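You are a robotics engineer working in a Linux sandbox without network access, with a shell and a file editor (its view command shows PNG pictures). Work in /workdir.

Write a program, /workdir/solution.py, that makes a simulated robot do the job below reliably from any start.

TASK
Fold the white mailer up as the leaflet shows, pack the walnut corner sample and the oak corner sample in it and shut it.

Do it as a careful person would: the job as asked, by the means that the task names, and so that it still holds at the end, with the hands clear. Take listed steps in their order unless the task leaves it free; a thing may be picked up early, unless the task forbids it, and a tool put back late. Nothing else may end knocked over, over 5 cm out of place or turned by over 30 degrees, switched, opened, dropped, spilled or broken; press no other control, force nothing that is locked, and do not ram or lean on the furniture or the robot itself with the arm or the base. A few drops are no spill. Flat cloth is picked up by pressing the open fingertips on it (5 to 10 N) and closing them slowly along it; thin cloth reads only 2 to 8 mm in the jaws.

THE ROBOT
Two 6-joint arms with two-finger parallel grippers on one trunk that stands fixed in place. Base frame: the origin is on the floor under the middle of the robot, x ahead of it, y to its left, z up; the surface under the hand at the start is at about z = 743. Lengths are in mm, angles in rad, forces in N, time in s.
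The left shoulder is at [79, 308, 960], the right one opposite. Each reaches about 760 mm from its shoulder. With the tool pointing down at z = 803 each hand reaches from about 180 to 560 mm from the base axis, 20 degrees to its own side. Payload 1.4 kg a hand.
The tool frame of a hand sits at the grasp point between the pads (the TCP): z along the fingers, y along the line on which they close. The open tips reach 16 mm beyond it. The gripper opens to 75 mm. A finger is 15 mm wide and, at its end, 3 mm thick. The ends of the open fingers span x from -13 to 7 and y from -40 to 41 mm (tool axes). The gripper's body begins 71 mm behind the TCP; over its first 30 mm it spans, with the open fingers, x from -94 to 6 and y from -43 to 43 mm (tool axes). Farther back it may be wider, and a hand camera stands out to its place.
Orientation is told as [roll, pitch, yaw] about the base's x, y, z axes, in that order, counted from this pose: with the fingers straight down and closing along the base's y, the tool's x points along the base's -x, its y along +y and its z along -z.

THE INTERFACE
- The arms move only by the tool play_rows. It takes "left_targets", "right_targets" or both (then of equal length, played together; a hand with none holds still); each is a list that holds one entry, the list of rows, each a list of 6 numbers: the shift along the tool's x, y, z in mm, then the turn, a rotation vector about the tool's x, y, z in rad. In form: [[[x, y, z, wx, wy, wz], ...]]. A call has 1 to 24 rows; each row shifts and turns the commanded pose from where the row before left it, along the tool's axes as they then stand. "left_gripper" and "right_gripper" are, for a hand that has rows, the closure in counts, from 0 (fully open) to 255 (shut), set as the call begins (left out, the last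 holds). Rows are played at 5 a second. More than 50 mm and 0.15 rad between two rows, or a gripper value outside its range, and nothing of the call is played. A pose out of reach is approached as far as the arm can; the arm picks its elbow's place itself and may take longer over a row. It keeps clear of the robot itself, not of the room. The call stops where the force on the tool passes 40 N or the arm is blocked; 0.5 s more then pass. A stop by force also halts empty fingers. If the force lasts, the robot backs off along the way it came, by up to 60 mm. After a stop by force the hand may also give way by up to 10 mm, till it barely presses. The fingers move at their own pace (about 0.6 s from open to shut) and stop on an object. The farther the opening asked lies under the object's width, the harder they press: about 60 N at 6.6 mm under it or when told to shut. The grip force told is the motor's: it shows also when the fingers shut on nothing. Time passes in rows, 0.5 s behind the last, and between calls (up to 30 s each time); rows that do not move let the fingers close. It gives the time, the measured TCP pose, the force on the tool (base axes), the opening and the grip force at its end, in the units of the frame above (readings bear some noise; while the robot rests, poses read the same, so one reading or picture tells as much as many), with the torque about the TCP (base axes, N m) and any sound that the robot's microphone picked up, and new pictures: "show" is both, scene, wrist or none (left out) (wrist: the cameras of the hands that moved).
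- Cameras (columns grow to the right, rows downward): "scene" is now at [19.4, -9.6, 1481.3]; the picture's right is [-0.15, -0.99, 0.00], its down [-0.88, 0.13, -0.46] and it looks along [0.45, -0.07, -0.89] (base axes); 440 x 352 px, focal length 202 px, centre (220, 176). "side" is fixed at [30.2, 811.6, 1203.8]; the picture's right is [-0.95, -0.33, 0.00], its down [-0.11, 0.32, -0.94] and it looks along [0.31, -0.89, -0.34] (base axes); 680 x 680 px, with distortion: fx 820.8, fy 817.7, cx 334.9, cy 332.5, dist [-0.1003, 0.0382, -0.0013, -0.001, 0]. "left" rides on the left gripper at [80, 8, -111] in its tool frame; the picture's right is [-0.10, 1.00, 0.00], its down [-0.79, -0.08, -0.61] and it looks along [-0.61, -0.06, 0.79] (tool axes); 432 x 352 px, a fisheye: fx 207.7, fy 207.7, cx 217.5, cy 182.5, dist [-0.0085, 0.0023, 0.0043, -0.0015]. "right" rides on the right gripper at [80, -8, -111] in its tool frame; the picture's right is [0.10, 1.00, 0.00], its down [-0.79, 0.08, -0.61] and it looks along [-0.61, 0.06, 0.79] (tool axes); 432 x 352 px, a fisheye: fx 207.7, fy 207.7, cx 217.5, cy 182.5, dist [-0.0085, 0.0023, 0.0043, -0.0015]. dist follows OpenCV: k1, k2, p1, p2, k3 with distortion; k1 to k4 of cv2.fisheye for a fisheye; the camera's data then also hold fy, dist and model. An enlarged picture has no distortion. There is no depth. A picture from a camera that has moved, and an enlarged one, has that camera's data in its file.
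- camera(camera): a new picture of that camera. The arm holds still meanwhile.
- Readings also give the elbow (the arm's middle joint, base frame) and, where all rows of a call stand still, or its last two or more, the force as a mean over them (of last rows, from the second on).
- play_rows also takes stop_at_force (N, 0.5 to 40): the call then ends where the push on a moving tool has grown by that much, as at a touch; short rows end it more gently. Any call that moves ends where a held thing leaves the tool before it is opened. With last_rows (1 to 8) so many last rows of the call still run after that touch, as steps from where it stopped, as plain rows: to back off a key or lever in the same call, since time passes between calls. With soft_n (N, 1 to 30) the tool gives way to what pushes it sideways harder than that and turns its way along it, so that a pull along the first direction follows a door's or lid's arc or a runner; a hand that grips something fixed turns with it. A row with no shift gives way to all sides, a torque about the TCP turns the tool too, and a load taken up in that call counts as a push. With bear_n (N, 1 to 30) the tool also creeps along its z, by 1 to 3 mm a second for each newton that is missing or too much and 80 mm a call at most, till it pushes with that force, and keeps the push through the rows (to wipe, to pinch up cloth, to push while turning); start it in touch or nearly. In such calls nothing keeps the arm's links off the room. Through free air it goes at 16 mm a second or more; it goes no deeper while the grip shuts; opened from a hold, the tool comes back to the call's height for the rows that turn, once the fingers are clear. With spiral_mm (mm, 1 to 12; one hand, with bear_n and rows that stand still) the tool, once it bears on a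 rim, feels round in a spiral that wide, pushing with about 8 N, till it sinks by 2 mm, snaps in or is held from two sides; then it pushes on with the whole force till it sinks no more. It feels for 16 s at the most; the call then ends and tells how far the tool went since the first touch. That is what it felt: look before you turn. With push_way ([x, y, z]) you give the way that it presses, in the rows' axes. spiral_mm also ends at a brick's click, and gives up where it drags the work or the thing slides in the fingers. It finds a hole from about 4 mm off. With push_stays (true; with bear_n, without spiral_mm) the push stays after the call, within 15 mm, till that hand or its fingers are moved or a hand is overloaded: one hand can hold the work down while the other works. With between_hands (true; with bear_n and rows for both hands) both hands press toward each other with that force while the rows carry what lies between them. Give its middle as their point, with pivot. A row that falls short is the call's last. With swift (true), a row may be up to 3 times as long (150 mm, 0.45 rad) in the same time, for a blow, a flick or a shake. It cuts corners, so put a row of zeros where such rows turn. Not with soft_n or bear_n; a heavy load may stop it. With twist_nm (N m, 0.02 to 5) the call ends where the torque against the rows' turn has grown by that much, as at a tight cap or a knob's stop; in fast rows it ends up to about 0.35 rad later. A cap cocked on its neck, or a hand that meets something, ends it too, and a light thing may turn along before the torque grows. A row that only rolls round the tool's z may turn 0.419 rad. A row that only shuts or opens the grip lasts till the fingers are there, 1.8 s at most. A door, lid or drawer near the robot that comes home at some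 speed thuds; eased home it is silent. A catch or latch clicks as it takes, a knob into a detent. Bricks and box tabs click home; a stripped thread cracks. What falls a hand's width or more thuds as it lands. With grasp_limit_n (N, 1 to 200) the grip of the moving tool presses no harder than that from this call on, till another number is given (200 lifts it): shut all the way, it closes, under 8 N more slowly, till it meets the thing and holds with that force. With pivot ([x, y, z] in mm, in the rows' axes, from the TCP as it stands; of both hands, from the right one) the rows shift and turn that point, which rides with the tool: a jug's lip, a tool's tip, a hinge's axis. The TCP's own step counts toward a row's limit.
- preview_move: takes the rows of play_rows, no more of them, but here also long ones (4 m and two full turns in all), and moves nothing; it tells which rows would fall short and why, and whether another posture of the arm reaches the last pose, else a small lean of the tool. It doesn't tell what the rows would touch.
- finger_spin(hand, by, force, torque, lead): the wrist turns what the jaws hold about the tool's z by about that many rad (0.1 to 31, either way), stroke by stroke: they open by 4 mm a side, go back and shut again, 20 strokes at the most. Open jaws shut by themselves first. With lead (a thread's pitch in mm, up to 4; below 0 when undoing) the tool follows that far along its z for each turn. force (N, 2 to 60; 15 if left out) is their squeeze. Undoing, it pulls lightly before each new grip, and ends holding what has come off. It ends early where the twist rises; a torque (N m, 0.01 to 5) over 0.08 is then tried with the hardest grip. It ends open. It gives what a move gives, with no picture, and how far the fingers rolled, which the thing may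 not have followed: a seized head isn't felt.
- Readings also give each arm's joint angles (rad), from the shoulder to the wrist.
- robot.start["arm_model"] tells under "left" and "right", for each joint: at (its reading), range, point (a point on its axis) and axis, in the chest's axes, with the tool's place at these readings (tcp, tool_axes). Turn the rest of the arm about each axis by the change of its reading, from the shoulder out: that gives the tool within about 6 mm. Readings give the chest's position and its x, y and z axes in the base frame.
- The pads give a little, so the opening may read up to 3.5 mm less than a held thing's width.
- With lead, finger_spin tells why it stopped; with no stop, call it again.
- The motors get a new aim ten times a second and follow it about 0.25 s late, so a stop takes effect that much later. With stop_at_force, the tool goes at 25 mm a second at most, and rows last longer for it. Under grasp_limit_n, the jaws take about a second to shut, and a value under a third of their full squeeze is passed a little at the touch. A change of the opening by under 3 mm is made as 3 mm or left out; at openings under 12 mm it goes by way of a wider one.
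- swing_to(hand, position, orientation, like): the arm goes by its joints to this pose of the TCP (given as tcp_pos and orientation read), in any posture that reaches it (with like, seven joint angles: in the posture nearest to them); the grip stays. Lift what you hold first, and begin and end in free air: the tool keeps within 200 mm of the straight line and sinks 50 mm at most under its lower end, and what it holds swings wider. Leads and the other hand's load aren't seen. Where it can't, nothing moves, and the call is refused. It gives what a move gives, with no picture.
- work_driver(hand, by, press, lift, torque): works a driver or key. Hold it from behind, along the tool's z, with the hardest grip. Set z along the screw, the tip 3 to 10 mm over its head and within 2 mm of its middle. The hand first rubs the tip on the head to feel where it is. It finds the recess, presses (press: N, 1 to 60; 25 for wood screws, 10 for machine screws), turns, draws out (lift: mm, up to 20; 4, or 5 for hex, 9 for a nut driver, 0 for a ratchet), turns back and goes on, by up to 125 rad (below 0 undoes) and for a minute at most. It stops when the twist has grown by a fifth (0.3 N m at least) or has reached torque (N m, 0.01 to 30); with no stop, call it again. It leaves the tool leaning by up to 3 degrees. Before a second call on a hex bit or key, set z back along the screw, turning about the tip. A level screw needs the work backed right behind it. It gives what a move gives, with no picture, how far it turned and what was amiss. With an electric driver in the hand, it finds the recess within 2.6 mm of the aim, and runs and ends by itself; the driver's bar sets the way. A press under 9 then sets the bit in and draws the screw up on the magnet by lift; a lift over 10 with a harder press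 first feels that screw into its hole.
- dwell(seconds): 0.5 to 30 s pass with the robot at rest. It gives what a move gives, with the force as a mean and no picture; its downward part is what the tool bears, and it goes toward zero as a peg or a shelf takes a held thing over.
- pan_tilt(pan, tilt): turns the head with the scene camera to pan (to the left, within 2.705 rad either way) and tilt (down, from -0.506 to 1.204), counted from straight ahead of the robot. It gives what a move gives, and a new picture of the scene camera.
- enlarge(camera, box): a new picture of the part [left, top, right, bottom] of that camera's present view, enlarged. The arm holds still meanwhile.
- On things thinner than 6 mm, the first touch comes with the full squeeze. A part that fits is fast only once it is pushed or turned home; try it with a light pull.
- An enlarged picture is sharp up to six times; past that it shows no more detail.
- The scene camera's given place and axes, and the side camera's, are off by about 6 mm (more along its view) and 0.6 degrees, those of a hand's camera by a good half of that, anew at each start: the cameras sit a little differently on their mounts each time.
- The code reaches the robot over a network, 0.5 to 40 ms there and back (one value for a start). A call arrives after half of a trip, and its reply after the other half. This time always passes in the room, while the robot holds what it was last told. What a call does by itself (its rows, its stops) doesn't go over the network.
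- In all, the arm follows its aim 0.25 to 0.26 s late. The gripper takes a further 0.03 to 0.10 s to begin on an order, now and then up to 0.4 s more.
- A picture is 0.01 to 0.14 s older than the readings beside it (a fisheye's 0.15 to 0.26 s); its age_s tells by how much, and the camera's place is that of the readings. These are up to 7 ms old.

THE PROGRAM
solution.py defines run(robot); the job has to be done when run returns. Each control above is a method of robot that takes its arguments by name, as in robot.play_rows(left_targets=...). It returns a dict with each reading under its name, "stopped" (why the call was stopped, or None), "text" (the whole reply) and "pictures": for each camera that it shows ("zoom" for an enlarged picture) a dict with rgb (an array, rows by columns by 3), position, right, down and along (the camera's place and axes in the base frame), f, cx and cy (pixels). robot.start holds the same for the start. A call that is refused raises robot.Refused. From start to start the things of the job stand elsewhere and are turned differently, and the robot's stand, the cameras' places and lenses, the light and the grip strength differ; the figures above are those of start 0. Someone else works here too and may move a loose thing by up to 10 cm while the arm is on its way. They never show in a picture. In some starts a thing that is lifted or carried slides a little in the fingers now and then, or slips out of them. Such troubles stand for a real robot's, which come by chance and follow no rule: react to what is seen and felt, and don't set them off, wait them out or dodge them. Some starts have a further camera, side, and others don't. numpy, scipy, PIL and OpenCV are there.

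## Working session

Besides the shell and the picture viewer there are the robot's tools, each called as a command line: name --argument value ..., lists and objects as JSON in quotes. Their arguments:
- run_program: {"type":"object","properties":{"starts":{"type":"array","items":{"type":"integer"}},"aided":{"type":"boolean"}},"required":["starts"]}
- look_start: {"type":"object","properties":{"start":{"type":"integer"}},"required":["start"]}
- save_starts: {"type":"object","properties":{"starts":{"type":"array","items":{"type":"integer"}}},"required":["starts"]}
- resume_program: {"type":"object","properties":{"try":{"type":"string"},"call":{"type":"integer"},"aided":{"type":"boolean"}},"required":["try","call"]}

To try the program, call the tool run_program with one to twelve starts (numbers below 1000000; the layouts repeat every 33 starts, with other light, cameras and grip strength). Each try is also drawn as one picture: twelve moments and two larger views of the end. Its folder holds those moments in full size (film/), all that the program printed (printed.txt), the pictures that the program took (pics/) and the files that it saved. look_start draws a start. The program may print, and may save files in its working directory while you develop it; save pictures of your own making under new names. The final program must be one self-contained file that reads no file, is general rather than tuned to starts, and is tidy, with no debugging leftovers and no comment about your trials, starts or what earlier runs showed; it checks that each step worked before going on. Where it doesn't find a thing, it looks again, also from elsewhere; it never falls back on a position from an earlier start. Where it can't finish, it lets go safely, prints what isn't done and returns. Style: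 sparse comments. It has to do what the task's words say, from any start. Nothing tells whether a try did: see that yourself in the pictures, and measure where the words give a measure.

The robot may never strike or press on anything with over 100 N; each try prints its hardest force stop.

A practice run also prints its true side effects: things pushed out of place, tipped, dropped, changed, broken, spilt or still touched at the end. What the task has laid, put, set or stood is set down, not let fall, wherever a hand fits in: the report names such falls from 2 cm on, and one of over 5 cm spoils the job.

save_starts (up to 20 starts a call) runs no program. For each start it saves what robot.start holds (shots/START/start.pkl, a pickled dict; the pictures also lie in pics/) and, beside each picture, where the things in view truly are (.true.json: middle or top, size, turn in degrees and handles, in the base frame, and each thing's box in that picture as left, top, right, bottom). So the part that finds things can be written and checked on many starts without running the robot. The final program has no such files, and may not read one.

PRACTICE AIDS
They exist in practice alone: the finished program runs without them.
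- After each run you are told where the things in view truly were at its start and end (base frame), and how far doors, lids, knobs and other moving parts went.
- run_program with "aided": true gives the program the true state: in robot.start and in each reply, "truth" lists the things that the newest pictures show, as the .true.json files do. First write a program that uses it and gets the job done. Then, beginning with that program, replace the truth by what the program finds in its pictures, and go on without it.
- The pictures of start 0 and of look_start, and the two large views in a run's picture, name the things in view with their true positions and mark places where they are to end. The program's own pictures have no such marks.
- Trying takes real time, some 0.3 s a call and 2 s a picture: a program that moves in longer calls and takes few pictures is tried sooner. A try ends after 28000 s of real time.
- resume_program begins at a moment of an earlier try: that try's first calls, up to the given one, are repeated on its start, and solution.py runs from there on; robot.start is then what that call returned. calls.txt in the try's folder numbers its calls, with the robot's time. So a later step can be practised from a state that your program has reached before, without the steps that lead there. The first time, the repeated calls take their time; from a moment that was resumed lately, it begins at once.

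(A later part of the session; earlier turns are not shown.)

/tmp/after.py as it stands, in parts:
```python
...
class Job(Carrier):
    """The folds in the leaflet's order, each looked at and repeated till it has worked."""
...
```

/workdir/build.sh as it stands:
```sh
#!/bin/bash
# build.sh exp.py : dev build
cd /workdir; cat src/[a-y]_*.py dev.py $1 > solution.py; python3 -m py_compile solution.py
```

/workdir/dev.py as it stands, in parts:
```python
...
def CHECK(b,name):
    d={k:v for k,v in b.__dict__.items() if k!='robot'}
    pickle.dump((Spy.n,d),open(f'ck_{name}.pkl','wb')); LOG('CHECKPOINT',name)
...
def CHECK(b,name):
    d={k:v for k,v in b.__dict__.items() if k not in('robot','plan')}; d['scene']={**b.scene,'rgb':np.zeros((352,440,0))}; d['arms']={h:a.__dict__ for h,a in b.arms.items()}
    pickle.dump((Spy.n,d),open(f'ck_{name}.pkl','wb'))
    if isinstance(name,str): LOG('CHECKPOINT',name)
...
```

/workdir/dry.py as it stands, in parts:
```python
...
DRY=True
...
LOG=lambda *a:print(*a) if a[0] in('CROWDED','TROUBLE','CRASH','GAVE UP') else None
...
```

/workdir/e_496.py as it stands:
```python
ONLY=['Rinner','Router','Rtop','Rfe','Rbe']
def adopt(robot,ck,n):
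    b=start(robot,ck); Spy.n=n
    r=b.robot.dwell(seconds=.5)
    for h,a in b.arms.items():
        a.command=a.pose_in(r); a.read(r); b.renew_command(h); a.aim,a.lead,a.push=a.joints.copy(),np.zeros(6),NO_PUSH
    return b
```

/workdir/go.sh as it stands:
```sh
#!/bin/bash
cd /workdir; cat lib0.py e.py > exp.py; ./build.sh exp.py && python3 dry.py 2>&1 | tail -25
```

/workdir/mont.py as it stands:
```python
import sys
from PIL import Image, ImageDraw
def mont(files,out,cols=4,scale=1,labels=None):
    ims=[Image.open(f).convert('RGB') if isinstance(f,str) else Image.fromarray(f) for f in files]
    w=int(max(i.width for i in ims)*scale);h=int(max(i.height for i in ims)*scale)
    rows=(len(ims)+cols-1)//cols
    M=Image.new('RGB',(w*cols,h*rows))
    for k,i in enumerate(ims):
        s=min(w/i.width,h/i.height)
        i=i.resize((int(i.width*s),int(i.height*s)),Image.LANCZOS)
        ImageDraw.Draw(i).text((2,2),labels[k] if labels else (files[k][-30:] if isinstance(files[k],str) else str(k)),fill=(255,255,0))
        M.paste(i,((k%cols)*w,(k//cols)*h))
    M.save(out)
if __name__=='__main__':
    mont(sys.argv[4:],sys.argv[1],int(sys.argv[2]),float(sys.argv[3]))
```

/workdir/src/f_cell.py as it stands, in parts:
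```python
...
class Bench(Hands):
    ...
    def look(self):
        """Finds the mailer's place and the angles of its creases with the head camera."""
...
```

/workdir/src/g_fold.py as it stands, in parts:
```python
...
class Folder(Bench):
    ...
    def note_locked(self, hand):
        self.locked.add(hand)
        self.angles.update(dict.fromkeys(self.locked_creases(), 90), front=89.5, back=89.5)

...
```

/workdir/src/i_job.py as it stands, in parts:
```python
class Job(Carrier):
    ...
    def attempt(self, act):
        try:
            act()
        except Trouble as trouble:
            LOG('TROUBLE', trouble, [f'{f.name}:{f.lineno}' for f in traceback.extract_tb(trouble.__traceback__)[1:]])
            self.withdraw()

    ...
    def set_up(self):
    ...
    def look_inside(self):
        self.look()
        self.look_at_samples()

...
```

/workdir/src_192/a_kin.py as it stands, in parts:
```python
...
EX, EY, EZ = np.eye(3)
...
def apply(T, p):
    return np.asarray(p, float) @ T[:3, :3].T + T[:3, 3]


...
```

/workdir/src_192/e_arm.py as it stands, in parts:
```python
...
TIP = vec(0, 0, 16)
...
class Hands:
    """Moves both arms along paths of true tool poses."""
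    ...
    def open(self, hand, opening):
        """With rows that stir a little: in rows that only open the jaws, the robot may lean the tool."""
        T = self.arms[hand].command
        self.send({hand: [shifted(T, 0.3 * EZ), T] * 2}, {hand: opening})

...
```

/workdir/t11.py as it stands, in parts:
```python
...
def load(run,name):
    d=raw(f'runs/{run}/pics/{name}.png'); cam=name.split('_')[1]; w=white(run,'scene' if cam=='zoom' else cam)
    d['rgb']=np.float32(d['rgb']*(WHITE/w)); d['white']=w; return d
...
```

```bash
cd /workdir && ls runs/200_start509/pics | grep "scene.png" | tr '\n' ' '; cat src/h_carry.py
```

```text
000_scene.png 001_scene.png 004_scene.png 006_scene.png 067_scene.png 083_scene.png 118_scene.png 120_scene.png 147_scene.png 149_scene.png 181_scene.png 183_scene.png 209_scene.png 211_scene.png 237_scene.png 239_scene.png 714_scene.png 747_scene.png 761_scene.png 779_scene.png 793_scene.png 810_scene.png 828_scene.png 844_scene.png 860_scene.png 876_scene.png # Around the mailer: where the hands pass low over the board, and where they need room above it.
LOW_ZONES = (rectangle((-115, -380), (110, 380)), rectangle((150, 0), (280, 305)))
HIGH_ZONE = np.array([(-130, 0, 0), (-130, -460, 0), (55, -460, 0), (103, -400, 0), (118, -365, 0), (118, 0, 0)])
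FAR_LEFT = np.array([(265, 365, 0), (225, 410, 0)])
MIDDLE = vec(70, 0, 0)
SAMPLE_RIDGE = np.array([(*place, 13.) for along in range(-32, 33, 8) for place in ((along, -32), (-32, along))])
CORNERS = np.concatenate([panel[3] for panel in PANELS.values()])


def shoulder_distance(hand, place):
    return np.linalg.norm(place[..., :2] - (60, 300 * SIDE[hand]), axis=-1)


def pointing_down(hand, place):
    """Tool axes in which the hand reaches a place easily."""
    heading = deg(np.arctan2(place[1] - 300 * SIDE[hand], place[0] - 60))
    roll = np.interp(place[0], (230, 310), (1, 0)) * (np.copysign(90, heading) - heading)
    R = tool_axes(heading + roll, np.interp(shoulder_distance(hand, place), (420, 640), (0, 38)), heading + 180)
    return turn(EY * rad(np.interp(place[0], (165, 255), (40, 0)))) @ R


def grasp(heading, lean, along=9., skew=0.):
    """A tool pose in a sample's frame, with the jaws across one of its two legs."""
    R = tool_axes(heading + skew, lean, heading + skew + 180)
    place = vec(along, -27.5, 0) if heading % 180 == 0 else vec(-27.5, along, 0)
    return frame(R, place + 6 * abs(np.sin(rad(lean))) * EZ - R @ TIP)


def slot(heading):
    """A sample's place in the tray; the one that is turned half round from it completes a frame."""
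    return flat_pose(2, 19.5 if heading % 360 >= 180 else -19.5, HALF, heading)


class Carrier(Folder):
    """Carries the samples and slides the flat blank."""
    failed_corners = ()

    def ease(self, hand, T, things=None):
        """How well the hand can stand at T and come down to it."""
        ease = min(25, *(200 * self.arms[hand].joints_for(shifted(T, z * EZ))[1] - 6 for z in (0, 50)))
        if ease < -12:
            return ease
        ease = min(ease, *self.clearance(hand, T, 62)[1:] + (0, 10))
        return ease if things is None else ease - np.sqrt(self.crowding(hand, [shifted(T, 4 * EZ)], 60, things))

    def things_beside(self, index):
        pose = self.samples.pop(index)
        things = cKDTree(self.obstacles())
        self.samples.insert(index, pose)
        return things

    def grasps(self, index):
        """The ways to take a sample: ease, hand, the grasp to close with and the grasp that results."""
        pose, things, ways = self.samples[index], self.things_beside(index), []
        choices = itertools.product(SIDE, range(0, 360, 90), (-20, 5, 30, 45), (9, 27), (0, 18, -18, 34, -34))
        for hand, heading, lean, along, skew in choices:
            ease = self.ease(hand, pose @ grasp(heading, lean, along, skew), things)
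            if ease > -12:
                ways.append((ease - lean / 10 - along / 3 - abs(skew) / 2, hand,
                             grasp(heading, lean, along, skew), grasp(heading, lean, along)))
        return sorted(ways, key=lambda way: -way[0])

    def pick(self, hand, index, G):
        """Returns False if the sample no longer lies where it was seen."""
        arm, expected = self.arms[hand], self.samples[index]
        arm.point = TIP
        self.reach(hand, shifted(expected @ G, 50 * EZ), 110, 62, 4)
        pose = self.seen_again(self.hand_view(hand), arm.camera, expected)
        if pose is None:
            return False
        del self.samples[index]
        self.move({hand: [shifted(pose @ G, 28 * EZ), shifted(pose @ G, 2 * EZ)]}, 50)
        self.move({}, pushes={hand: -4 * EZ})
        self.grip(hand, 0, 200)
        LOG('picked', arm.opening, apply(inverse(pose) @ arm.pose, TIP), apart(pose, expected))
        self.check_hold(hand)
        self.load, self.taken = apply(inverse(G), SAMPLE_TOP - 10 * EZ), (hand, pose @ G)
        self.move({}, pushes={hand: NO_PUSH})
        return True

    def check_hold(self, hand):
        if not 11 < self.arms[hand].opening < 28:
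            raise Trouble('the sample is not in the jaws')

    def set_down(self, hand, T):
        self.settle(hand, within=2)
        self.check_hold(hand)
        self.move({hand: T}, 30)
        self.move({}, pushes={hand: -3 * EZ})
        self.load = NO_LOAD
        self.open(hand, 38)
        self.move({hand: shifted(T, 35 * EZ)}, 40, {hand: NO_PUSH})

    def withdraw(self):
        """A sample that is still in the jaws first goes back to where it was taken."""
        for _ in range(2):
            if len(self.load):
                with suppress(Trouble):
                    hand, T = self.taken
                    self.check_hold(hand)
                    self.travel(hand, shifted(T, 10 * EZ), self.table + 100, speed=150)
                    self.set_down(hand, T)
        super().withdraw()

    def topple(self, index):
        """Tips a sample that stands on its edge over to the roomier side."""
        pose, things, options = self.samples[index], self.things_beside(index), []
        for hand, side in itertools.product(SIDE, (-1, 1)):
            R = pointing_down(hand, pose[:3, 3])
            path = [frame(R, apply(pose, (-27, 16, 9 + side * depth)) - R @ TIP) for depth in (-32, 28)]
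            landing = apply(pose, [(40, -30, 9 + 35 * side), (-40, -30, 9 + 90 * side), (-15, -30, 9 + 90 * side)])
            room = min(15, things.query(landing)[0].min(), -self.plan.read(self.off_board, landing).max())
            options.append((min(self.ease(hand, T, things) for T in path) + room - 2 * side, hand, path))
        _, hand, path = max(options, key=lambda option: option[0])
        LOG('topple', hand, _, path[0][:3, 3], path[1][:3, 3])
        self.arms[hand].point = TIP
        self.reach(hand, path[0], 115, 0, 3)
        self.move({hand: path[1]}, 25)
        self.move({hand: shifted(path[1], 50 * EZ)}, 80)
        self.rest(hand)

    def rake(self, index):
        """Draws a sample that lies too far off to be grasped nearer by its ridge; False if that is no help."""
        ridge, things = apply(self.samples[index], SAMPLE_RIDGE), self.things_beside(index)
        middle = ridge.mean(0)
        hand = min(SIDE, key=lambda hand: shoulder_distance(hand, middle))
        out = unit((middle - (60, 300 * SIDE[hand], 0)) * (1, 1, 0))
        heading = deg(np.arctan2(out[1], out[0]))
        axes = [tool_axes(heading + roll, lean, heading + 180) for roll in (75, -75) for lean in (45, 55, 64)]
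        T = max((frame(R, place + 14 * out - R @ TIP) for R in axes for place in ridge),
                key=lambda T: self.ease(hand, T, things) - abs(np.cross(apply(T, TIP) - middle, out)[2]))
        LOG('rake', hand, self.ease(hand, T, things), apply(inverse(self.samples[index]) @ T, TIP))
        if shoulder_distance(hand, middle) < 600 or self.ease(hand, T, things) < -30:
            return False
        self.arms[hand].point = TIP
        self.reach(hand, shifted(T, 22 * EZ), 110, 0, 3)
        self.move({hand: T}, 20)
        self.move({}, pushes={hand: -3 * EZ})
        self.move({hand: shifted(T, -110 * out)}, 35)
        self.lift_off(hand)
        self.rest(hand)
        return True

    def shift_sample(self, index, goals):
        """Lays a sample at one of the first goals that a hand can bring it to; False if there is none."""
        pose, things, options = self.samples[index], self.things_beside(index), []
        for first, hand, closing, held in self.grasps(index)[:8]:
            within_reach = (goal for goal in goals
                            if shoulder_distance(hand, goal[:3, 3]) < 590 and self.ease(hand, goal @ held) > 15)
            for rank, goal in enumerate(itertools.islice(within_reach, 0, 120, 4)):
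                second, turning = self.ease(hand, goal @ held, things), abs(heading_of(inverse(pose) @ goal))
                if second > 0:
                    options.append((first + second - rank / 5 - turning / 30, hand, closing, held, goal))
        if not options:
            return False
        _, hand, closing, held, goal = max(options, key=lambda option: option[0])
        goal = shifted(goal, (self.ground(goal) - goal[2, 3]) * EZ)
        LOG('shift', hand, pose[:2, 3], goal[:2, 3], _)
        if self.pick(hand, index, closing):
            self.travel(hand, shifted(goal @ held, 10 * EZ), self.table + (100 if self.angles['front'] > 20 else 42),
                        speed=150)
            self.set_down(hand, goal @ held)
            self.samples.insert(index, goal)
        self.lift_off(hand)
        self.rest(hand)
        return True

    def free_places(self, index, kept_clear):
        """Poses for a sample on the board and outside the mask, the near and roomy ones first."""
        plan, other = self.plan, self.plan.filled([apply(self.samples[1 - index], SAMPLE_OUTLINE)])
        room = np.min([plan.distance(kept_clear) - 8, -self.off_board - 3, self.off_stand - 35,
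                       plan.distance(other) - 30], 0)
        spots, places = plan.places[::3, ::3][room[::3, ::3] > 0], []
        for heading in range(0, 360, 30):
            least = plan.read(room, spots[:, None] + apply(flat_pose(0, 0, 0, heading), SAMPLE_TOP)[:, :2]).min(1)
            cost = np.linalg.norm(spots - self.samples[index][:2, 3], axis=1) - 4 * np.minimum(least, 20)
            places += [(c, flat_pose(*spot, self.table, heading)) for c, spot in zip(cost[least > 0], spots[least > 0])]
        return [pose for _, pose in sorted(places, key=lambda place: place[0])]

    def in_the_way(self, kept_clear):
        distance = self.plan.distance(kept_clear)
        return [i for i, pose in enumerate(self.samples)
                if self.plan.read(distance, apply(pose, SAMPLE_OUTLINE)).min() < -5]

    def park(self, kept_clear):
        index = min(self.in_the_way(kept_clear), key=lambda i: self.samples[i][1, 3])
        if self.shift_sample(index, self.free_places(index, kept_clear)):
            return
        middle = vec(410, 0.3 * self.box[1, 3], self.table)
        if np.linalg.norm(self.samples[index][:3, 3] - middle) > 40:
            moved = self.shift_sample(index, [flat_pose(*middle, heading) for heading in range(0, 360, 8)])
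        else:
            nook = self.plan.distance(self.plan.filled([apply(self.samples[1 - index], SAMPLE_OUTLINE)])) < 0
            moved = self.shift_sample(1 - index, self.free_places(1 - index, kept_clear | nook)[::-1])
        if not (moved or self.rake(index)):
            raise Trouble('there is no place for a sample')

    def in_tray(self, pose):
        corners = apply(inverse(self.box) @ pose, SAMPLE_OUTLINE)
        return corners[:, 0].min() > -55 and corners[:, 0].max() < 68 and np.abs(corners[:, 1]).max() < 90

    def in_slot(self, pose):
        return self.in_tray(pose) and any(apart(pose, self.box @ slot(heading)) < 45 for heading in self.slots_filled)

    def pack(self):
        """Lays one sample into the tray, or first puts it where it can be taken the right way."""
        outside = [i for i in (0, 1) if not self.in_slot(self.samples[i])]
        fallen_in = [i for i in outside if self.in_tray(self.samples[i])]

        def best_hand(index, heading):
            return max((self.ease(hand, self.samples[index] @ grasp(-heading, 30)), hand) for hand in SIDE)

        def merit(index, heading):
            if len(outside) == 2:
                return min(best_hand(index, heading)[0], 8) + 0.1 * max(-20, best_hand(1 - index, heading + 180)[0])
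            other = apply(inverse(self.box) @ self.samples[1 - index], SAMPLE_TOP)
            return min(20, cKDTree(other).query(apply(slot(heading), SAMPLE_TOP))[0].min())

        index, heading = max(itertools.product(fallen_in or outside, range(0, 360, 90)),
                             key=lambda choice: merit(*choice))
        (ease, hand), G = best_hand(index, heading), grasp(-heading, 30)
        LOG('pack', index, heading, hand, ease)
        if ease < 3 or fallen_in:
            places = self.free_places(index, self.plan.filled([apply(self.box, rectangle((-150, -200), (600, 200)))]))
            goals = [T for T in places[:900:3] if self.ease('left' if T[1, 3] > 0 else 'right', T @ G) > 20]
            if not (self.shift_sample(index, goals) or self.rake(index)):
                raise Trouble('a sample is out of reach')
        elif self.pick(hand, index, G):
            T = self.box @ slot(heading) @ G
            inward = self.way((-8, -0.9 * slot(heading)[1, 3], 0))
            self.travel(hand, shifted(T, inward + 88 * EZ), self.table + 100, speed=150, check=self.check_place)
            self.settle(hand, within=3)
            self.check_hold(hand)
            self.move({hand: [shifted(T, inward + 45 * EZ), shifted(T, 30 * EZ)]}, 50)
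            self.set_down(hand, T)
            self.samples.insert(index, self.box @ slot(heading))
            self.slots_filled.append(heading)
            self.move({hand: [shifted(T, inward + 50 * EZ), shifted(T, inward + 90 * EZ)]}, 80)
        self.rest(hand)

    def awkwardness(self, pose):
        """How ill a place of the blank suits the arms, the board and what stands on it."""
        (x, y), plan = pose[:2, 3], self.plan
        heading = heading_of(pose) - 3 - 0.05 * y
        borne = apply(pose, [(-75, 110, 0), (-75, -110, 0), (-25, 262, 0), (-25, -262, 0), (-110, 55, 0),
                             (300, 80, 0), (300, -80, 0)])
        overhang = max(0, *plan.read(self.off_board, borne))
        crowded = max(0, 18 - plan.read(self.off_stand, apply(pose, RIM)).min(),
                      -self.off_stand[plan.filled([apply(pose, HIGH_ZONE)]) > 0].min())
        beyond = max(0, 15 - plan.read(self.off_fence, apply(pose, FAR_LEFT)).min())
        ills = vec(x - 388, max(0, 355 - x), y, heading, overhang, crowded, beyond)
        return np.sum((ills / (25, 7, 70, 3.5, 6, 5, 10)) ** 2)

    def work_place(self):
        def pose(x):
            return flat_pose(x[0], x[1], self.box[2, 3], x[2])
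        steps = np.array([(20., 0, 0), (0, 40, 2), (0, 0, 3)])
        found = [climb(lambda x: -self.awkwardness(pose(x)), (380, y, 3), steps) for y in (-60, 30, 120)]
        return min(map(pose, found), key=self.awkwardness)

    def route(self, goal):
        """Poses of the blank on its way to the goal, clear of the stand."""
        routes = []
        for aside in itertools.product((0, -30, -60), (0, 40, 80, 120)):
            pivot = apply(goal, MIDDLE) + vec(*aside, 0)
            turning = [shifted(T, pivot - apply(T, MIDDLE)) for T in (self.box, goal)]
            for stations in ([self.box, goal], [self.box, *turning, goal]):
                poses = [blend(A, B, t, MIDDLE) for A, B in zip(stations, stations[1:]) for t in
                         np.linspace(0, 1, 2 + int(np.abs(apply(A, CORNERS) - apply(B, CORNERS)).max() / 15))[1:]]
                near = max(0, 12 - min(self.plan.read(self.off_stand, apply(T, RIM)).min() for T in poses))
                routes.append((len(poses) + 5 * near, [self.box] + poses))
        return min(routes, key=lambda route: route[0])[1]

    def peg(self, hand, pose, corner, off=0.):
        """The shut fingers in one of the blank's four hollow corners."""
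        R = pointing_down(hand, apply(pose, corner * (72, 176, 0)))
        size = np.abs((pose[:3, :3].T @ R)[:, :2]) @ (7.5, 2.5)
        place = apply(pose, corner * (vec(64, 168.5, 0) + size + off) - HALF * EZ)
        return frame(R, place + 6 * np.hypot(*R[:2, 2]) * EZ - R @ TIP)

    def catch_up(self, *hands):
        """Pushes on as far as hands that drag the mailer trail their aim."""
        def harder(arm):
            return arm.push + (apply(arm.goal, TIP) - apply(arm.pose, TIP)) * (0.1, 0.1, 0) + EZ / 2

        for _ in range(3):
            self.move({}, pushes={hand: harder(self.arms[hand]) for hand in hands})

    def slide(self, route):
        """Two fingers in opposite corners take the blank along as far as they reach."""
        clockwise, options = heading_of(inverse(route[0]) @ route[-1]) < 0, []
        for x, y in itertools.product((1, -1), repeat=2):
            corners, count = {'left': vec(x, y, 0), 'right': vec(-x, -y, 0)}, 0
            for pose in route:
                pegs = {hand: self.peg(hand, pose, corners[hand]) for hand in SIDE}
                if (min(self.room(hand, T, 0) for hand, T in pegs.items()) < -12 or
                        gap(*(self.arms[hand].balls(T, 0) for hand, T in pegs.items())) < (50 if count else 65)):
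                    break
                count += 1
            merit = count * (1 + 0.5 * ((x * y < 0) == clockwise)) / (1 + 2 * self.failed_corners.count((x, y)))
            options.append((merit * (count > 1), count, corners))
        _, count, corners = max(options, key=lambda option: option[0])
        self.failed_corners += (tuple(corners['left'][:2]),)
        LOG('slide', count, len(route), corners['left'])
        if count < 2:
            raise Trouble('the mailer is out of reach')

        def pegs(pose, off=0., up=0.):
            return {hand: shifted(self.peg(hand, pose, corners[hand], off), up * EZ) for hand in SIDE}

        for hand, T in pegs(route[0], 13, 14).items():
            self.arms[hand].point = TIP
            self.reach(hand, T, 70, 0, 2.5)
        self.move(pegs(route[0], 13), 25)
        stations = [pegs(route[0], 13)] + [pegs(pose) for pose in route[:count]]
        paths = {hand: [station[hand] for station in stations] for hand in SIDE}
        pushes = {hand: [2.5 * unit(apply(B, TIP) - apply(A, TIP) + 1e-3) - 4 * EZ for A, B in zip(path, path[1:])]
                  for hand, path in paths.items()}
        self.move({}, pushes={hand: pushes[hand][0] for hand in SIDE})
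        self.move({hand: path[1:] for hand, path in paths.items()}, 45, pushes)
        self.catch_up(*SIDE)
        self.box, self.failed_corners = route[count - 1], ()
        self.move(pegs(self.box, 6, 2), 30, dict.fromkeys(SIDE, NO_PUSH))
        self.move(pegs(self.box, 8, 50), 80)
        self.rest()

    def drag(self, goal):
        """Brings the half-made mailer to the goal by its upright front wall."""
        def path(hand, flip, side):
            R = across(-EX, 90 - self.angles['front'], side, flip)
            G = frame(R, self.spot('front', (-110, 45 * SIDE[hand], 0)) - R @ TIP)
            return hand, [blend(self.box, goal, t, MIDDLE) @ G for t in np.linspace(0, 1, 5)]

        hand, poses = max((path(*way) for way in itertools.product(SIDE, (1, -1), (15, 0, 30))),
                          key=lambda option: min(20, *(self.room(option[0], T, 36) for T in option[1])))
        self.arms[hand].point = TIP
        self.reach(hand, backed(poses[0], 40), 110, 36, 3)
        self.move({hand: poses[0]}, 50)
        self.settle(hand, within=2)
        self.grip(hand, 0, 12)
        self.move({hand: poses[1:]}, 50, {hand: [-2 * EZ] * 4})
        self.catch_up(hand)
        self.box = goal
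        self.move({}, pushes={hand: NO_PUSH}, openings={hand: 36}, grasp_limit_n=200)
        self.move({hand: backed(poses[-1], 45)}, 60)
        self.rest(hand)
```

View /workdir/runs/200_start509/film.png

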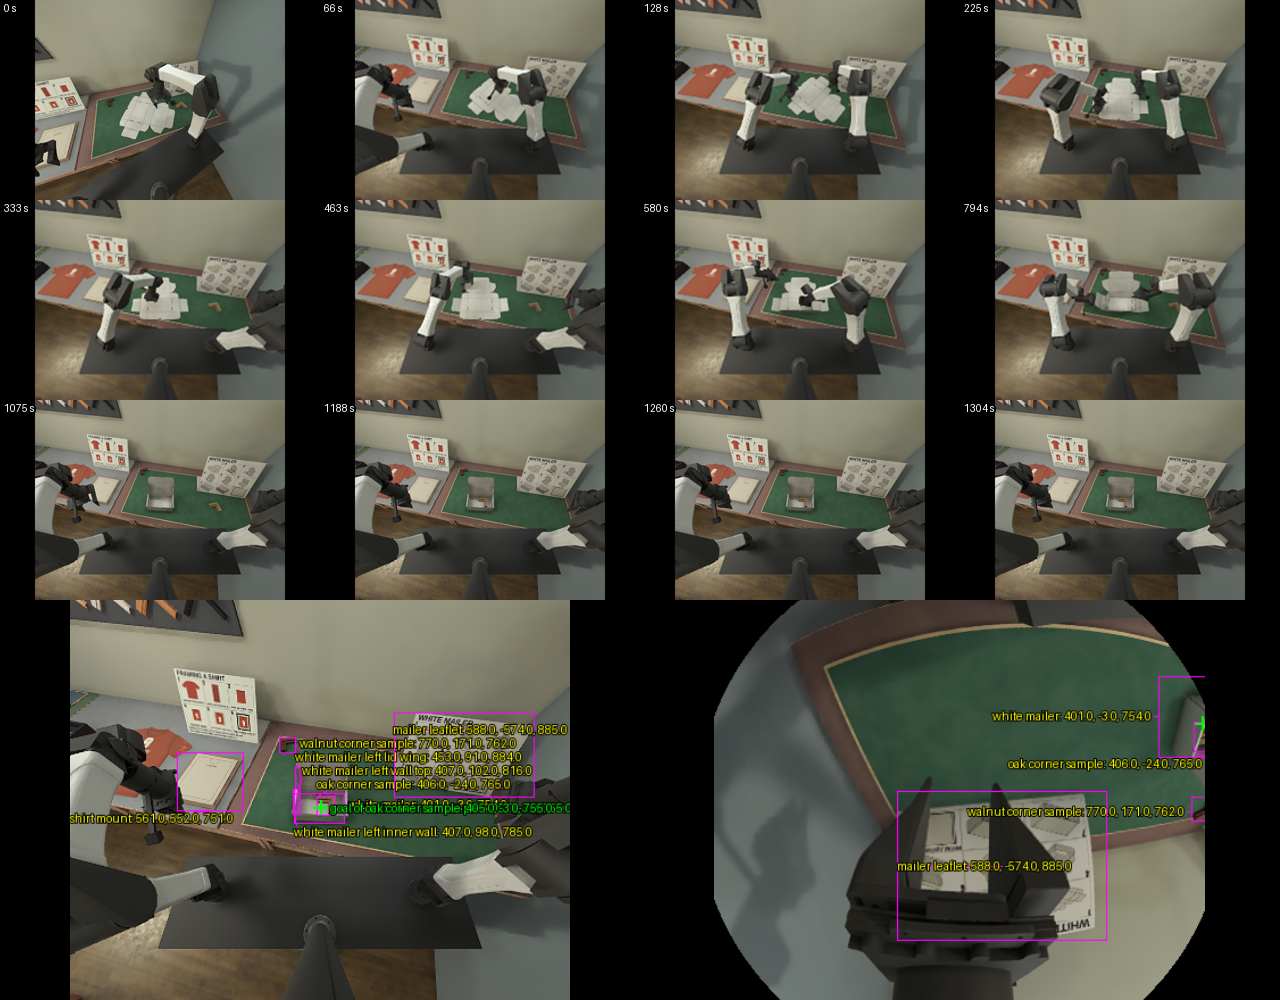

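```bash
cd /workdir && ls runs/200_start509/pics | grep png | awk -F_ '($1>=64 && $1<=122) || $1>=712' | tr '\n' ' '; echo; grep -v play_rows runs/200_start509/calls.txt | awk '($1>50&&$1<125)||$1>660{printf "%s:%s%s ", $1,$2,substr($4,1,1)}'; python3 - <<'EOF'
import json,numpy as np
from PIL import Image,ImageDraw
from mont import mont
ims=[]
for n in (6,67,83,118,147,181,239,714,747,761,779,876):
    f=f'runs/200_start509/pics/{n:03d}_scene'; c=json.load(open(f+'.json')); p=np.array([750,140,762.])-c['position']
    z=p@c['along']; u=c['cx']+c['f']*(p@c['right'])/z; v=c['cy']+c['f']*(p@c['down'])/z
    im=Image.open(f+'.png').convert('RGB').crop((int(u-45),int(v-25),int(u+45),int(v+55))).resize((360,320),Image.LANCZOS); ImageDraw.Draw(im).text((3,3),str(n),fill=(255,255,0)); ims.append(np.array(im))
mont(ims,'m.png',6,0.8)
EOF
```

```text
064_right.png 067_scene.png 068_zoom.png 069_zoom.png 073_zoom.png 077_left.png 083_scene.png 084_zoom.png 085_zoom.png 087_zoom.png 095_zoom.png 118_scene.png 120_scene.png 121_zoom.png 122_zoom.png 713_zoom.png 714_scene.png 715_zoom.png 716_zoom.png 719_zoom.png 724_right.png 731_zoom.png 746_zoom.png 747_scene.png 748_zoom.png 749_zoom.png 751_zoom.png 760_zoom.png 761_scene.png 762_zoom.png 763_zoom.png 765_zoom.png 778_zoom.png 779_scene.png 780_zoom.png 781_zoom.png 783_zoom.png 792_zoom.png 793_scene.png 794_zoom.png 795_zoom.png 797_zoom.png 809_zoom.png 810_scene.png 811_zoom.png 812_zoom.png 814_zoom.png 827_zoom.png 828_scene.png 829_zoom.png 830_zoom.png 832_zoom.png 843_zoom.png 844_scene.png 845_zoom.png 846_zoom.png 848_zoom.png 859_zoom.png 860_scene.png 861_zoom.png 862_zoom.png 864_zoom.png 875_zoom.png 876_scene.png 877_zoom.png 878_zoom.png 
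53:95.8c 54:95.9e 55:96.0e 58:103.5e 66:114.4c 67:114.5e 68:114.6e 70:117.9e 77:126.0e 96:160.7p 97:161.7d 98:161.7c 99:161.9e 100:161.9e 101:161.9e 102:162.0e 104:165.1e 109:172.0e 122:197.6p 123:198.6d 124:198.6c 661:1075.2e 662:1075.3e 665:1079.2e 677:1096.2e 692:1115.7e 693:1116.4c 694:1116.5e 695:1116.6e 697:1122.0e 706:1138.3e 707:1139.0c 708:1139.0e 709:1139.2e 711:1144.6e 724:1164.5e 725:1165.3c 726:1165.3e 727:1165.5e 729:1171.2e 738:1187.5e 739:1188.2c 740:1188.3e 741:1188.4e 743:1194.0e 755:1213.1e 756:1213.8c 757:1213.9e 758:1214.0e 760:1219.3e 773:1237.0e 774:1237.8c 775:1237.8e 776:1237.9e 778:1243.2e 789:1259.0e 790:1259.7c 791:1259.7e 792:1259.8e 794:1265.1e 805:1281.0e 806:1281.7c 807:1281.7e 808:1281.8e 810:1287.3e 821:1303.0e 822:1303.7c 823:1303.8e 824:1303.9e 
```

View /workdir/m.png

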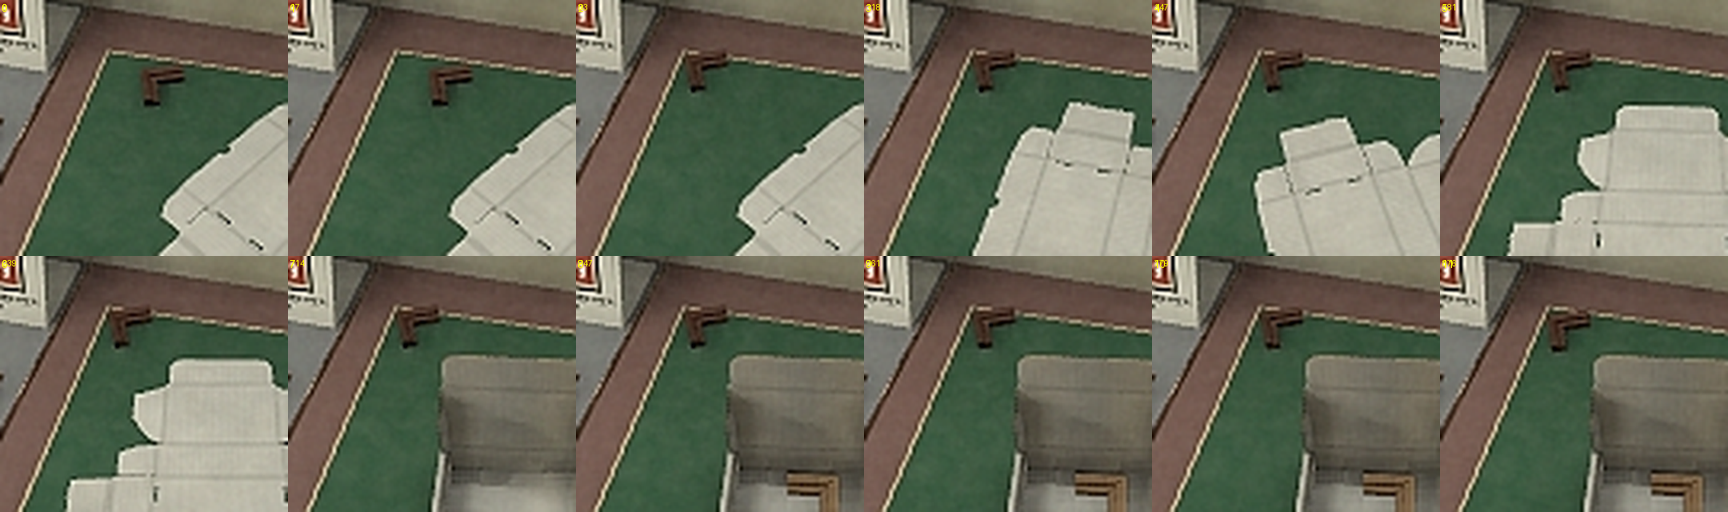

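```bash
cd /workdir && cat > e.py <<'EOF'
def run(robot):
    if DRY: return
    b=Job(Spy(robot)); b.set_up(); b.look()
    LOG('END')
EOF
./go.sh 2>&1 | tail -1; sed -n '/    def reachable/,/    def travel/p' src/e_arm.py; sed -n '/    def clearance/,/    def reachable/p' src/e_arm.py | head -40;  sed -n '/    def joints_for/,/    def trim/p' src/e_arm.py | head -90; grep -n -A8 "^def shortfall" src/*.py
```

```text
dry ok
    def reachable(self, hand, T, any_posture=True):
        """The pose itself, or the nearest one that the arm can take with its working point in the same place."""
        arm = self.arms[hand]
        if self.room(hand, T) > 2:
            return T

        def misses(j):
            P = arm.pose_at(j)
            D = inverse(T) @ P
            return np.r_[3 * (apply(D, arm.point) - arm.point), turn_vector(D[:3, :3]) * (30, 15, 30),
                         np.minimum(self.clearance(hand, P)[1:] - 4, 0)]
        low, high = LOW + 0.045, HIGH - 0.045
        fits = [least_squares(misses, np.clip(j, low + 0.01, high - 0.01), bounds=(low, high), max_nfev=25, ftol=1e-3)
                for j in [arm.joints_for(T)[0]] * any_posture + [arm.aim]]
        best = min(fits, key=lambda fit: fit.cost)
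        RELAXED(self, hand, T, arm.pose_at(best.x))
        if best.cost > 60 and not DRY:
            raise Trouble(f'a place is out of the {hand} hand\'s reach')
        return arm.pose_at(best.x)

    def take(self, reply):
        if 'left_tcp_pos' in reply:
            for arm in self.arms.values():
                arm.read(reply)
        self.heard += ' '.join(line for line in reply['text'].split('\n') if 'click' in line or 'thud' in line)
        return reply

    def within_row_limits(self, poses):
        fine = {hand: [self.arms[hand].command] for hand in poses}
        for group in zip(*poses.values()):
            starts = [fine[hand][-1] for hand in poses]
            steps = [inverse(A) @ B for A, B in zip(starts, group)]
            n = 1 + int(max(max(np.linalg.norm(D[:3, 3]) / 48, np.linalg.norm(turn_vector(D[:3, :3])) / 0.145)
                            for D in steps))
            for hand, A, B in zip(poses, starts, group):
                fine[hand] += [blend(A, B, (i + 1) / n, np.zeros(3)) for i in range(n)]
        return fine

    def send(self, poses, openings=None, **options):
        for hand, mm in (openings or {}).items():
            options[hand + '_gripper'] = int(np.clip(round(255 * (1 - mm / 75)), 0, 255))
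        while True:
            fine = self.within_row_limits(poses)
            for hand, path in fine.items():
                steps = [inverse(A) @ B for A, B in zip(path, path[1:25])]
                options[hand + '_targets'] = [[np.r_[D[:3, 3], turn_vector(D[:3, :3])].tolist() for D in steps]]
            reply = self.robot.play_rows(**options)
            stop, done = reply['stopped'] or '', len(steps)
            wanted = {hand: [arm.command] for hand, arm in self.arms.items()}
            for hand, arm in self.arms.items():
                arm.command = arm.pose_in(reply) if stop else fine[hand][done] if hand in fine else arm.command
            self.take(reply)
            self.astray = set() if stop else self.astray | set(fine) if shortfall(reply) else self.astray
            # Card that only brushes both fingers counts as held, and its leaving ends the call.
            if 'left the tool' in stop and not len(self.load):
                done = min(done, max(1, int(re.search(r'row (\d+)', stop + ' row 1').group(1)) - 1))
                left = {hand: path[done:done + 1] + path[done:] for hand, path in fine.items()}
                poses = {hand: left.get(hand) or wanted[hand] * max(map(len, left.values())) for hand in SIDE}
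            elif stop or shortfall(reply) > 1.5:
                for arm in self.arms.values():
                    arm.aim, arm.lead, arm.push = arm.joints.copy(), np.zeros(6), NO_PUSH
                raise Trouble('a move was cut short')
            else:
                poses = {hand: path[done + 1:] for hand, path in fine.items()}
                if not any(poses.values()):
                    return reply

    def renew_command(self, hand):
        """A row that fell short leaves the command unknown; a swing on the spot sets it anew."""
        arm = self.arms[hand]
        angles = Rotation.from_matrix(arm.command[:3, :3] @ DOWN).as_euler('xyz')
        with suppress(self.robot.Refused):
            self.take(self.robot.swing_to(hand=hand, position=arm.command[:3, 3].tolist(), orientation=angles.tolist()))
            self.astray.discard(hand)

    def move(self, paths, speed=60., pushes=None, openings=None, **options):
        """paths: for each hand a pose or equally many poses. pushes: the force to reach, at the end or at each pose."""
        pushes = pushes or {}
        paths = {h: [self.arms[h].goal] + (list(p) if np.ndim(p) == 3 else [p]) for h, p in paths.items()}
        count = max([2] + [len(p) for p in paths.values()])
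        for hand in {**(openings or {}), **pushes}:
            paths.setdefault(hand, [self.arms[hand].goal] * count)
        marks = []
        for k in range(count - 1):
            length = max(span(p[k], p[k + 1]) for p in paths.values())
            n = max(int(np.ceil(length / (speed / 5) - 0.01)), 3 if pushes and count == 2 else 1)
            marks += [(k, (i + 1) / n) for i in range(n)]
        poses = {}
        for hand, p in paths.items():
            arm = self.arms[hand]
            path = (self.reachable(hand, blend(p[k], p[k + 1], t, TIP), False) for k, t in marks)
            push = np.asarray(pushes.get(hand, arm.push), float)
            push = np.r_[[arm.push], push] if push.ndim == 2 else np.linspace(arm.push, push, count)
            poses[hand] = [arm.step_to(T, (1 - t) * push[k] + t * push[k + 1]) for T, (k, t) in zip(path, marks)]
        return self.send(poses, openings, **options)

    def settle(self, *hands, within=1.5, tries=4):
        """In free air: brings the fingertips to their aim."""
        self.send({h: [self.arms[h].command] for h in hands})
        for _ in range(tries):
            for h in hands:
                self.arms[h].learn_friction()
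            hands = [h for h in hands if self.miss(h) > within]
            if not hands:
                break
            self.send({h: [self.arms[h].trim()] * 2 for h in hands})

    def miss(self, hand):
        arm = self.arms[hand]
        return np.linalg.norm(apply(arm.pose, TIP) - apply(arm.goal, TIP))

    def grip(self, hand, opening, force):
        return self.send({hand: [self.arms[hand].command] * 2}, {hand: opening}, grasp_limit_n=force)

    def open(self, hand, opening):
        """With rows that stir a little: in rows that only open the jaws, the robot may lean the tool."""
        T = self.arms[hand].command
        self.send({hand: [shifted(T, 0.3 * EZ), T] * 2}, {hand: opening})

    def obstacles(self):
        return np.zeros((1, 3))

    def crowding(self, hand, poses, opening, things):
        """How much a path comes too near to the things, the other arm and the arm's own limits."""
        arm, other = self.arms[hand], self.arms[OTHER[hand]]
        skin, beside, total = np.r_[hand_skin(opening), self.load], other.balls(other.goal), 0.
        for T in poses:
            balls = arm.balls(T, opening)
            body = np.r_[np.c_[apply(T, skin), np.zeros(len(skin))], balls[9:]]
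            free = (things.query(body[:, :3], distance_upper_bound=60)[0] - body[:, 3]).min()
            room = self.room(hand, T, opening)
            total += max(0, 14 - free) ** 2 + max(0, 32 - gap(balls, beside)) ** 2 + 4 * max(0, 4 - room) ** 2
        return total

    def travel(self, hand, B, over=0., opening=None, speed=200., check=None):
    def clearance(self, hand, T, opening=None):
        """How far (about mm) a pose is from the joints' limits, the robot's body and the board."""
        arm = self.arms[hand]
        (j, margin), balls = arm.joints_for(T), arm.balls(T, opening)
        lowest = min(*balls[:, 2] - balls[:, 3], balls[WRIST_MOTOR, 2] - 64)
        return vec(200 * margin - 6, arm.body_gap(j, opening), lowest - self.table)

    def room(self, hand, T, opening=None):
        return self.clearance(hand, T, opening).min()

    def reachable(self, hand, T, any_posture=True):
    def joints_for(self, T):
        true, margin = solve_joints(self.hand, inverse(self.base(self.errors)) @ T)
        j = true
        for _ in range(8):
            j, last = true - self.joint_errors(np.maximum(j, LOW), self.errors), j
            if np.abs(j - last).max() < 0.002:
                break
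        return j, min((j - LOW).min(), (HIGH - j).min(), margin + 0.12)

    @property
    def pose(self):
        return self.pose_at(self.links)

    @property
    def goal(self):
        return self.pose_at(self.aim)

    @property
    def camera(self):
        return nudge(self.pose @ self.mount, self.errors[12:18])

    def balls(self, T, opening=None):
        base = self.base(self.errors)
        T = inverse(base) @ T
        balls = arm_balls(self.hand, T, solve_joints(self.hand, T)[0], self.opening if opening is None else opening)
        return np.c_[apply(base, balls[:, :3]), balls[:, 3]]

    def body_gap(self, j, opening=None):
        """The room that is left before the robot's guard stops the arm short of its body."""
        balls = arm_balls(self.hand, forward(self.hand, j), j, self.opening if opening is None else opening)
        return (slab_distance(balls[:, :3]) - balls[:, 3]).min() - 22

    def parts(self):
        """The arm as it stands, as sets of balls whose hulls cover it."""
        skin, balls = hand_skin(self.opening), self.balls(self.pose)
        hand = np.c_[apply(self.pose, skin), np.zeros(len(skin))]
        joints = np.c_[apply(self.base(self.errors), chain(self.hand, self.joints)[1]), [48] * 6]
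        fingers = [hand[(skin[:, 2] > -68) & (s * skin[:, 1] >= 0)] for s in (1, -1)]
        rod = np.c_[balls[[9, 12], :3], (8, 8)]
        return fingers + [hand[skin[:, 2] < -68], rod, balls[12:13], balls[9:11], balls[[10, 13]], balls[[10, 14]],
                          joints[1:3], joints[2:4]]

    def calibrate(self, views):
        """views: link angles with the camera pose that was seen there. Returns each view's miss in mm."""
        def misses(errors):
            out = []
            for j, camera in views:
                T = self.pose_at(j, errors)
                D = inverse(T) @ camera @ inverse(nudge(self.mount, errors[12:18]))
                out.append(np.r_[D[:3, 3], 200 * turn_vector(D[:3, :3])])
            return np.array(out)
        for loss in ('soft_l1', 'cauchy'):
            self.errors = least_squares(lambda e: np.r_[misses(e).ravel() / 0.7, e / SPREAD], self.errors,
                                        loss=loss, f_scale=3, x_scale=SPREAD, max_nfev=20).x
        return np.linalg.norm(misses(self.errors), axis=1)

    def commanded(self):
        """The pose to ask for so that the soft joints reach the aim and give the push."""
        T, points, axes = chain(self.hand, self.aim)
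        give = np.cross(axes, apply(T, self.point) - points) / STIFFNESS[:, None]
        for slant in (0, 0.05, 0.1, 0.15, 0.2):
            push = self.push + slant * max(0, -self.push[2]) * EX
            j = np.clip(self.aim + self.lead + give @ push, LOW + 0.005, HIGH - 0.005)
            if self.push[2] > -2 or self.body_gap(j) > -3:
                break
        return forward(self.hand, j)

    def sliding_lag(self, way):
        return np.where(way > 0, self.friction[0], -self.friction[1])

    def step_to(self, T, push):
        j = self.joints_for(T)[0]
        d = j - self.aim
        full = self.sliding_lag(d) + np.sign(d) * BACKLASH
        self.lead += (full - self.lead) * np.minimum(np.abs(d) / 0.003, 1)
        self.aim, self.push = j, push
        self.way = np.where(np.abs(d) > 0.003, np.sign(d), 0)
        return self.commanded()

    def learn_friction(self):
        for row, way in enumerate((1, -1)):
            seen = np.clip(way * self.lag, 0.2 * STICTION, 1.7 * STICTION)
            self.friction[row] += 0.4 * (seen - self.friction[row]) * (self.way == way)

    def trim(self):
src/e_arm.py:34:def shortfall(reply):
src/e_arm.py-35-    """By how much (about mm) a row fell short."""
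src/e_arm.py-36-    return max([0] + [max(float(mm), 10 * float(angle))
src/e_arm.py-37-                      for mm, angle in re.findall(r'short by ([\d.]+) mm and ([\d.]+) rad', reply['text'])])
src/e_arm.py-38-
src/e_arm.py-39-
src/e_arm.py-40-def hand_skin(opening):
src/e_arm.py-41-    """Points on the fingers and on the palm, in the tool's axes."""
src/e_arm.py-42-    points = [(x, y, z) for x in np.linspace(-94, 8, 9) for y in np.linspace(-43, 43, 8) for z in (-69, -86)]
```

run_program --starts '[509]' --aided true

```text
start 509: the program ran to its end; ended at 379 s after 237 calls; force stops 0; side effects: none; picture: runs/201_start509/film.png
truly, at the start (base frame, mm): white mailer middle [509.0, -100.0, 754.0], turned 137.0 degrees; walnut corner sample middle [743.0, 106.0, 762.0], turned -171.0 degrees; white mailer inside top [507.0, -103.0, 755.0], turned 137.0 degrees; oak corner sample middle [358.0, -462.0, 762.0], turned 102.0 degrees; white mailer lid middle [376.0, -241.0, 754.0], turned to 0.0 degrees (shut 90.0, open 0.0); white mailer right lid wing middle [287.0, -159.0, 754.0], turned to 0.0 degrees (shut 90.0, open 0.0); white mailer tuck flap middle [312.0, -308.0, 754.0], turned to -0.0 degrees (shut 90.0, open 0.0); white mailer back wall middle [442.0, -171.0, 754.0], turned to -0.0 degrees (shut 90.0, open 0.0); white mailer right back ear middle [345.0, -77.0, 754.0], turned to 0.0 degrees (shut 90.0, open 0.0); packing work board middle [481.0, -242.0, 748.0], turned -101.0 degrees; white mailer left lid wing middle [462.0, -325.0, 754.0], turned to 0.0 degrees (shut 90.0, open 0.0); white mailer left back ear middle [541.0, -263.0, 754.0], turned to 0.0 degrees (shut 90.0, open 0.0); white mailer right outer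 wall middle [408.0, -3.0, 754.0], turned to 0.0 degrees (shut 90.0, open 0.0); white mailer right wall top middle [382.0, 20.0, 754.0], turned to -0.0 degrees (shut 90.0, open 0.0); white mailer right inner wall middle [357.0, 44.0, 754.0], turned to -0.0 degrees (shut 90.0, open 0.0); shirt mount middle [561.0, 552.0, 751.0], turned -103.0 degrees
truly, at the end (base frame, mm): white mailer middle [388.0, -3.0, 754.0], turned -89.0 degrees; walnut corner sample middle [240.0, -436.0, 762.0], turned 150.0 degrees; white mailer inside top [392.0, -3.0, 755.0], turned -89.0 degrees; oak corner sample middle [358.0, -462.0, 762.0], turned 102.0 degrees; white mailer left inner wall middle [383.0, 206.0, 754.0], turned to 0.0 degrees (shut 90.0, open 0.0); white mailer left wall top middle [384.0, 172.0, 754.0], turned to 0.0 degrees (shut 90.0, open 0.0); white mailer left front ear middle [288.0, 130.0, 754.0], turned to 0.0 degrees (shut 90.0, open 0.0); white mailer left outer wall middle [385.0, 137.0, 754.0], turned to -0.0 degrees (shut 90.0, open 0.0); mailer leaflet middle [588.0, -574.0, 885.0], turned -101.0 degrees; white mailer right inner wall middle [394.0, -212.0, 754.0], turned to 0.1 degrees (shut 90.0, open 0.0); white mailer left back ear middle [482.0, 135.0, 754.0], turned to 0.0 degrees (shut 90.0, open 0.0); shirt mount middle [561.0, 552.0, 751.0], turned -103.0 degrees
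truly, parts that move: white mailer lid turns from 90 (shut) to 0 (open) degrees: 0 at the start, 0 to 0 on the way, 0 at the end; white mailer right lid wing turns from 90 (shut) to 0 (open) degrees: 0 at the start, 0 to 0 on the way, 0 at the end; white mailer tuck flap turns from 90 (shut) to 0 (open) degrees: -0 at the start, -0 to -0 on the way, 0 at the end; white mailer back wall turns from 90 (shut) to 0 (open) degrees: -0 at the start, -0 to -0 on the way, -0 at the end; white mailer right back ear turns from 90 (shut) to 0 (open) degrees: 0 at the start, 0 to 0 on the way, 0 at the end; white mailer left lid wing turns from 90 (shut) to 0 (open) degrees: 0 at the start, 0 to 0 on the way, 0 at the end; white mailer left back ear turns from 90 (shut) to 0 (open) degrees: 0 at the start, 0 to 0 on the way, 0 at the end; white mailer right outer wall turns from 90 (shut) to 0 (open) degrees: 0 at the start, 0 to 0 on the way, 0 at the end
```

```bash
cd /workdir && ls runs/201_start509/ck_* | sort -t_ -k3 -n | tail -1 && cp e_496.py e.py && cat >> e.py <<'EOF'
def folded(b):
    b.note_locked('left'); b.note_locked('right'); b.angles.update({'left wing':90,'right wing':90})
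def run(robot):
    if DRY: return
    b=adopt(robot,'201_start509/ck_237.pkl',692); folded(b); b.slots_filled=[90,0]
    b.look_inside(); CHECK(b,'far')
    real=Hands.move
    def mv(b,*a,**k):
        try: return real(b,*a,**k)
        finally:
            A=b.arms['left']; LOG('mv',apply(A.goal,TIP)-b.table*EZ,apply(A.pose,TIP)-b.table*EZ,A.aim,A.force)
    Hands.move=mv
    b.attempt(b.pack)
    Hands.move=real
    b.look_inside()
EOF
./go.sh | tail -1
```

```text
runs/201_start509/ck_237.pkl
dry ok
```

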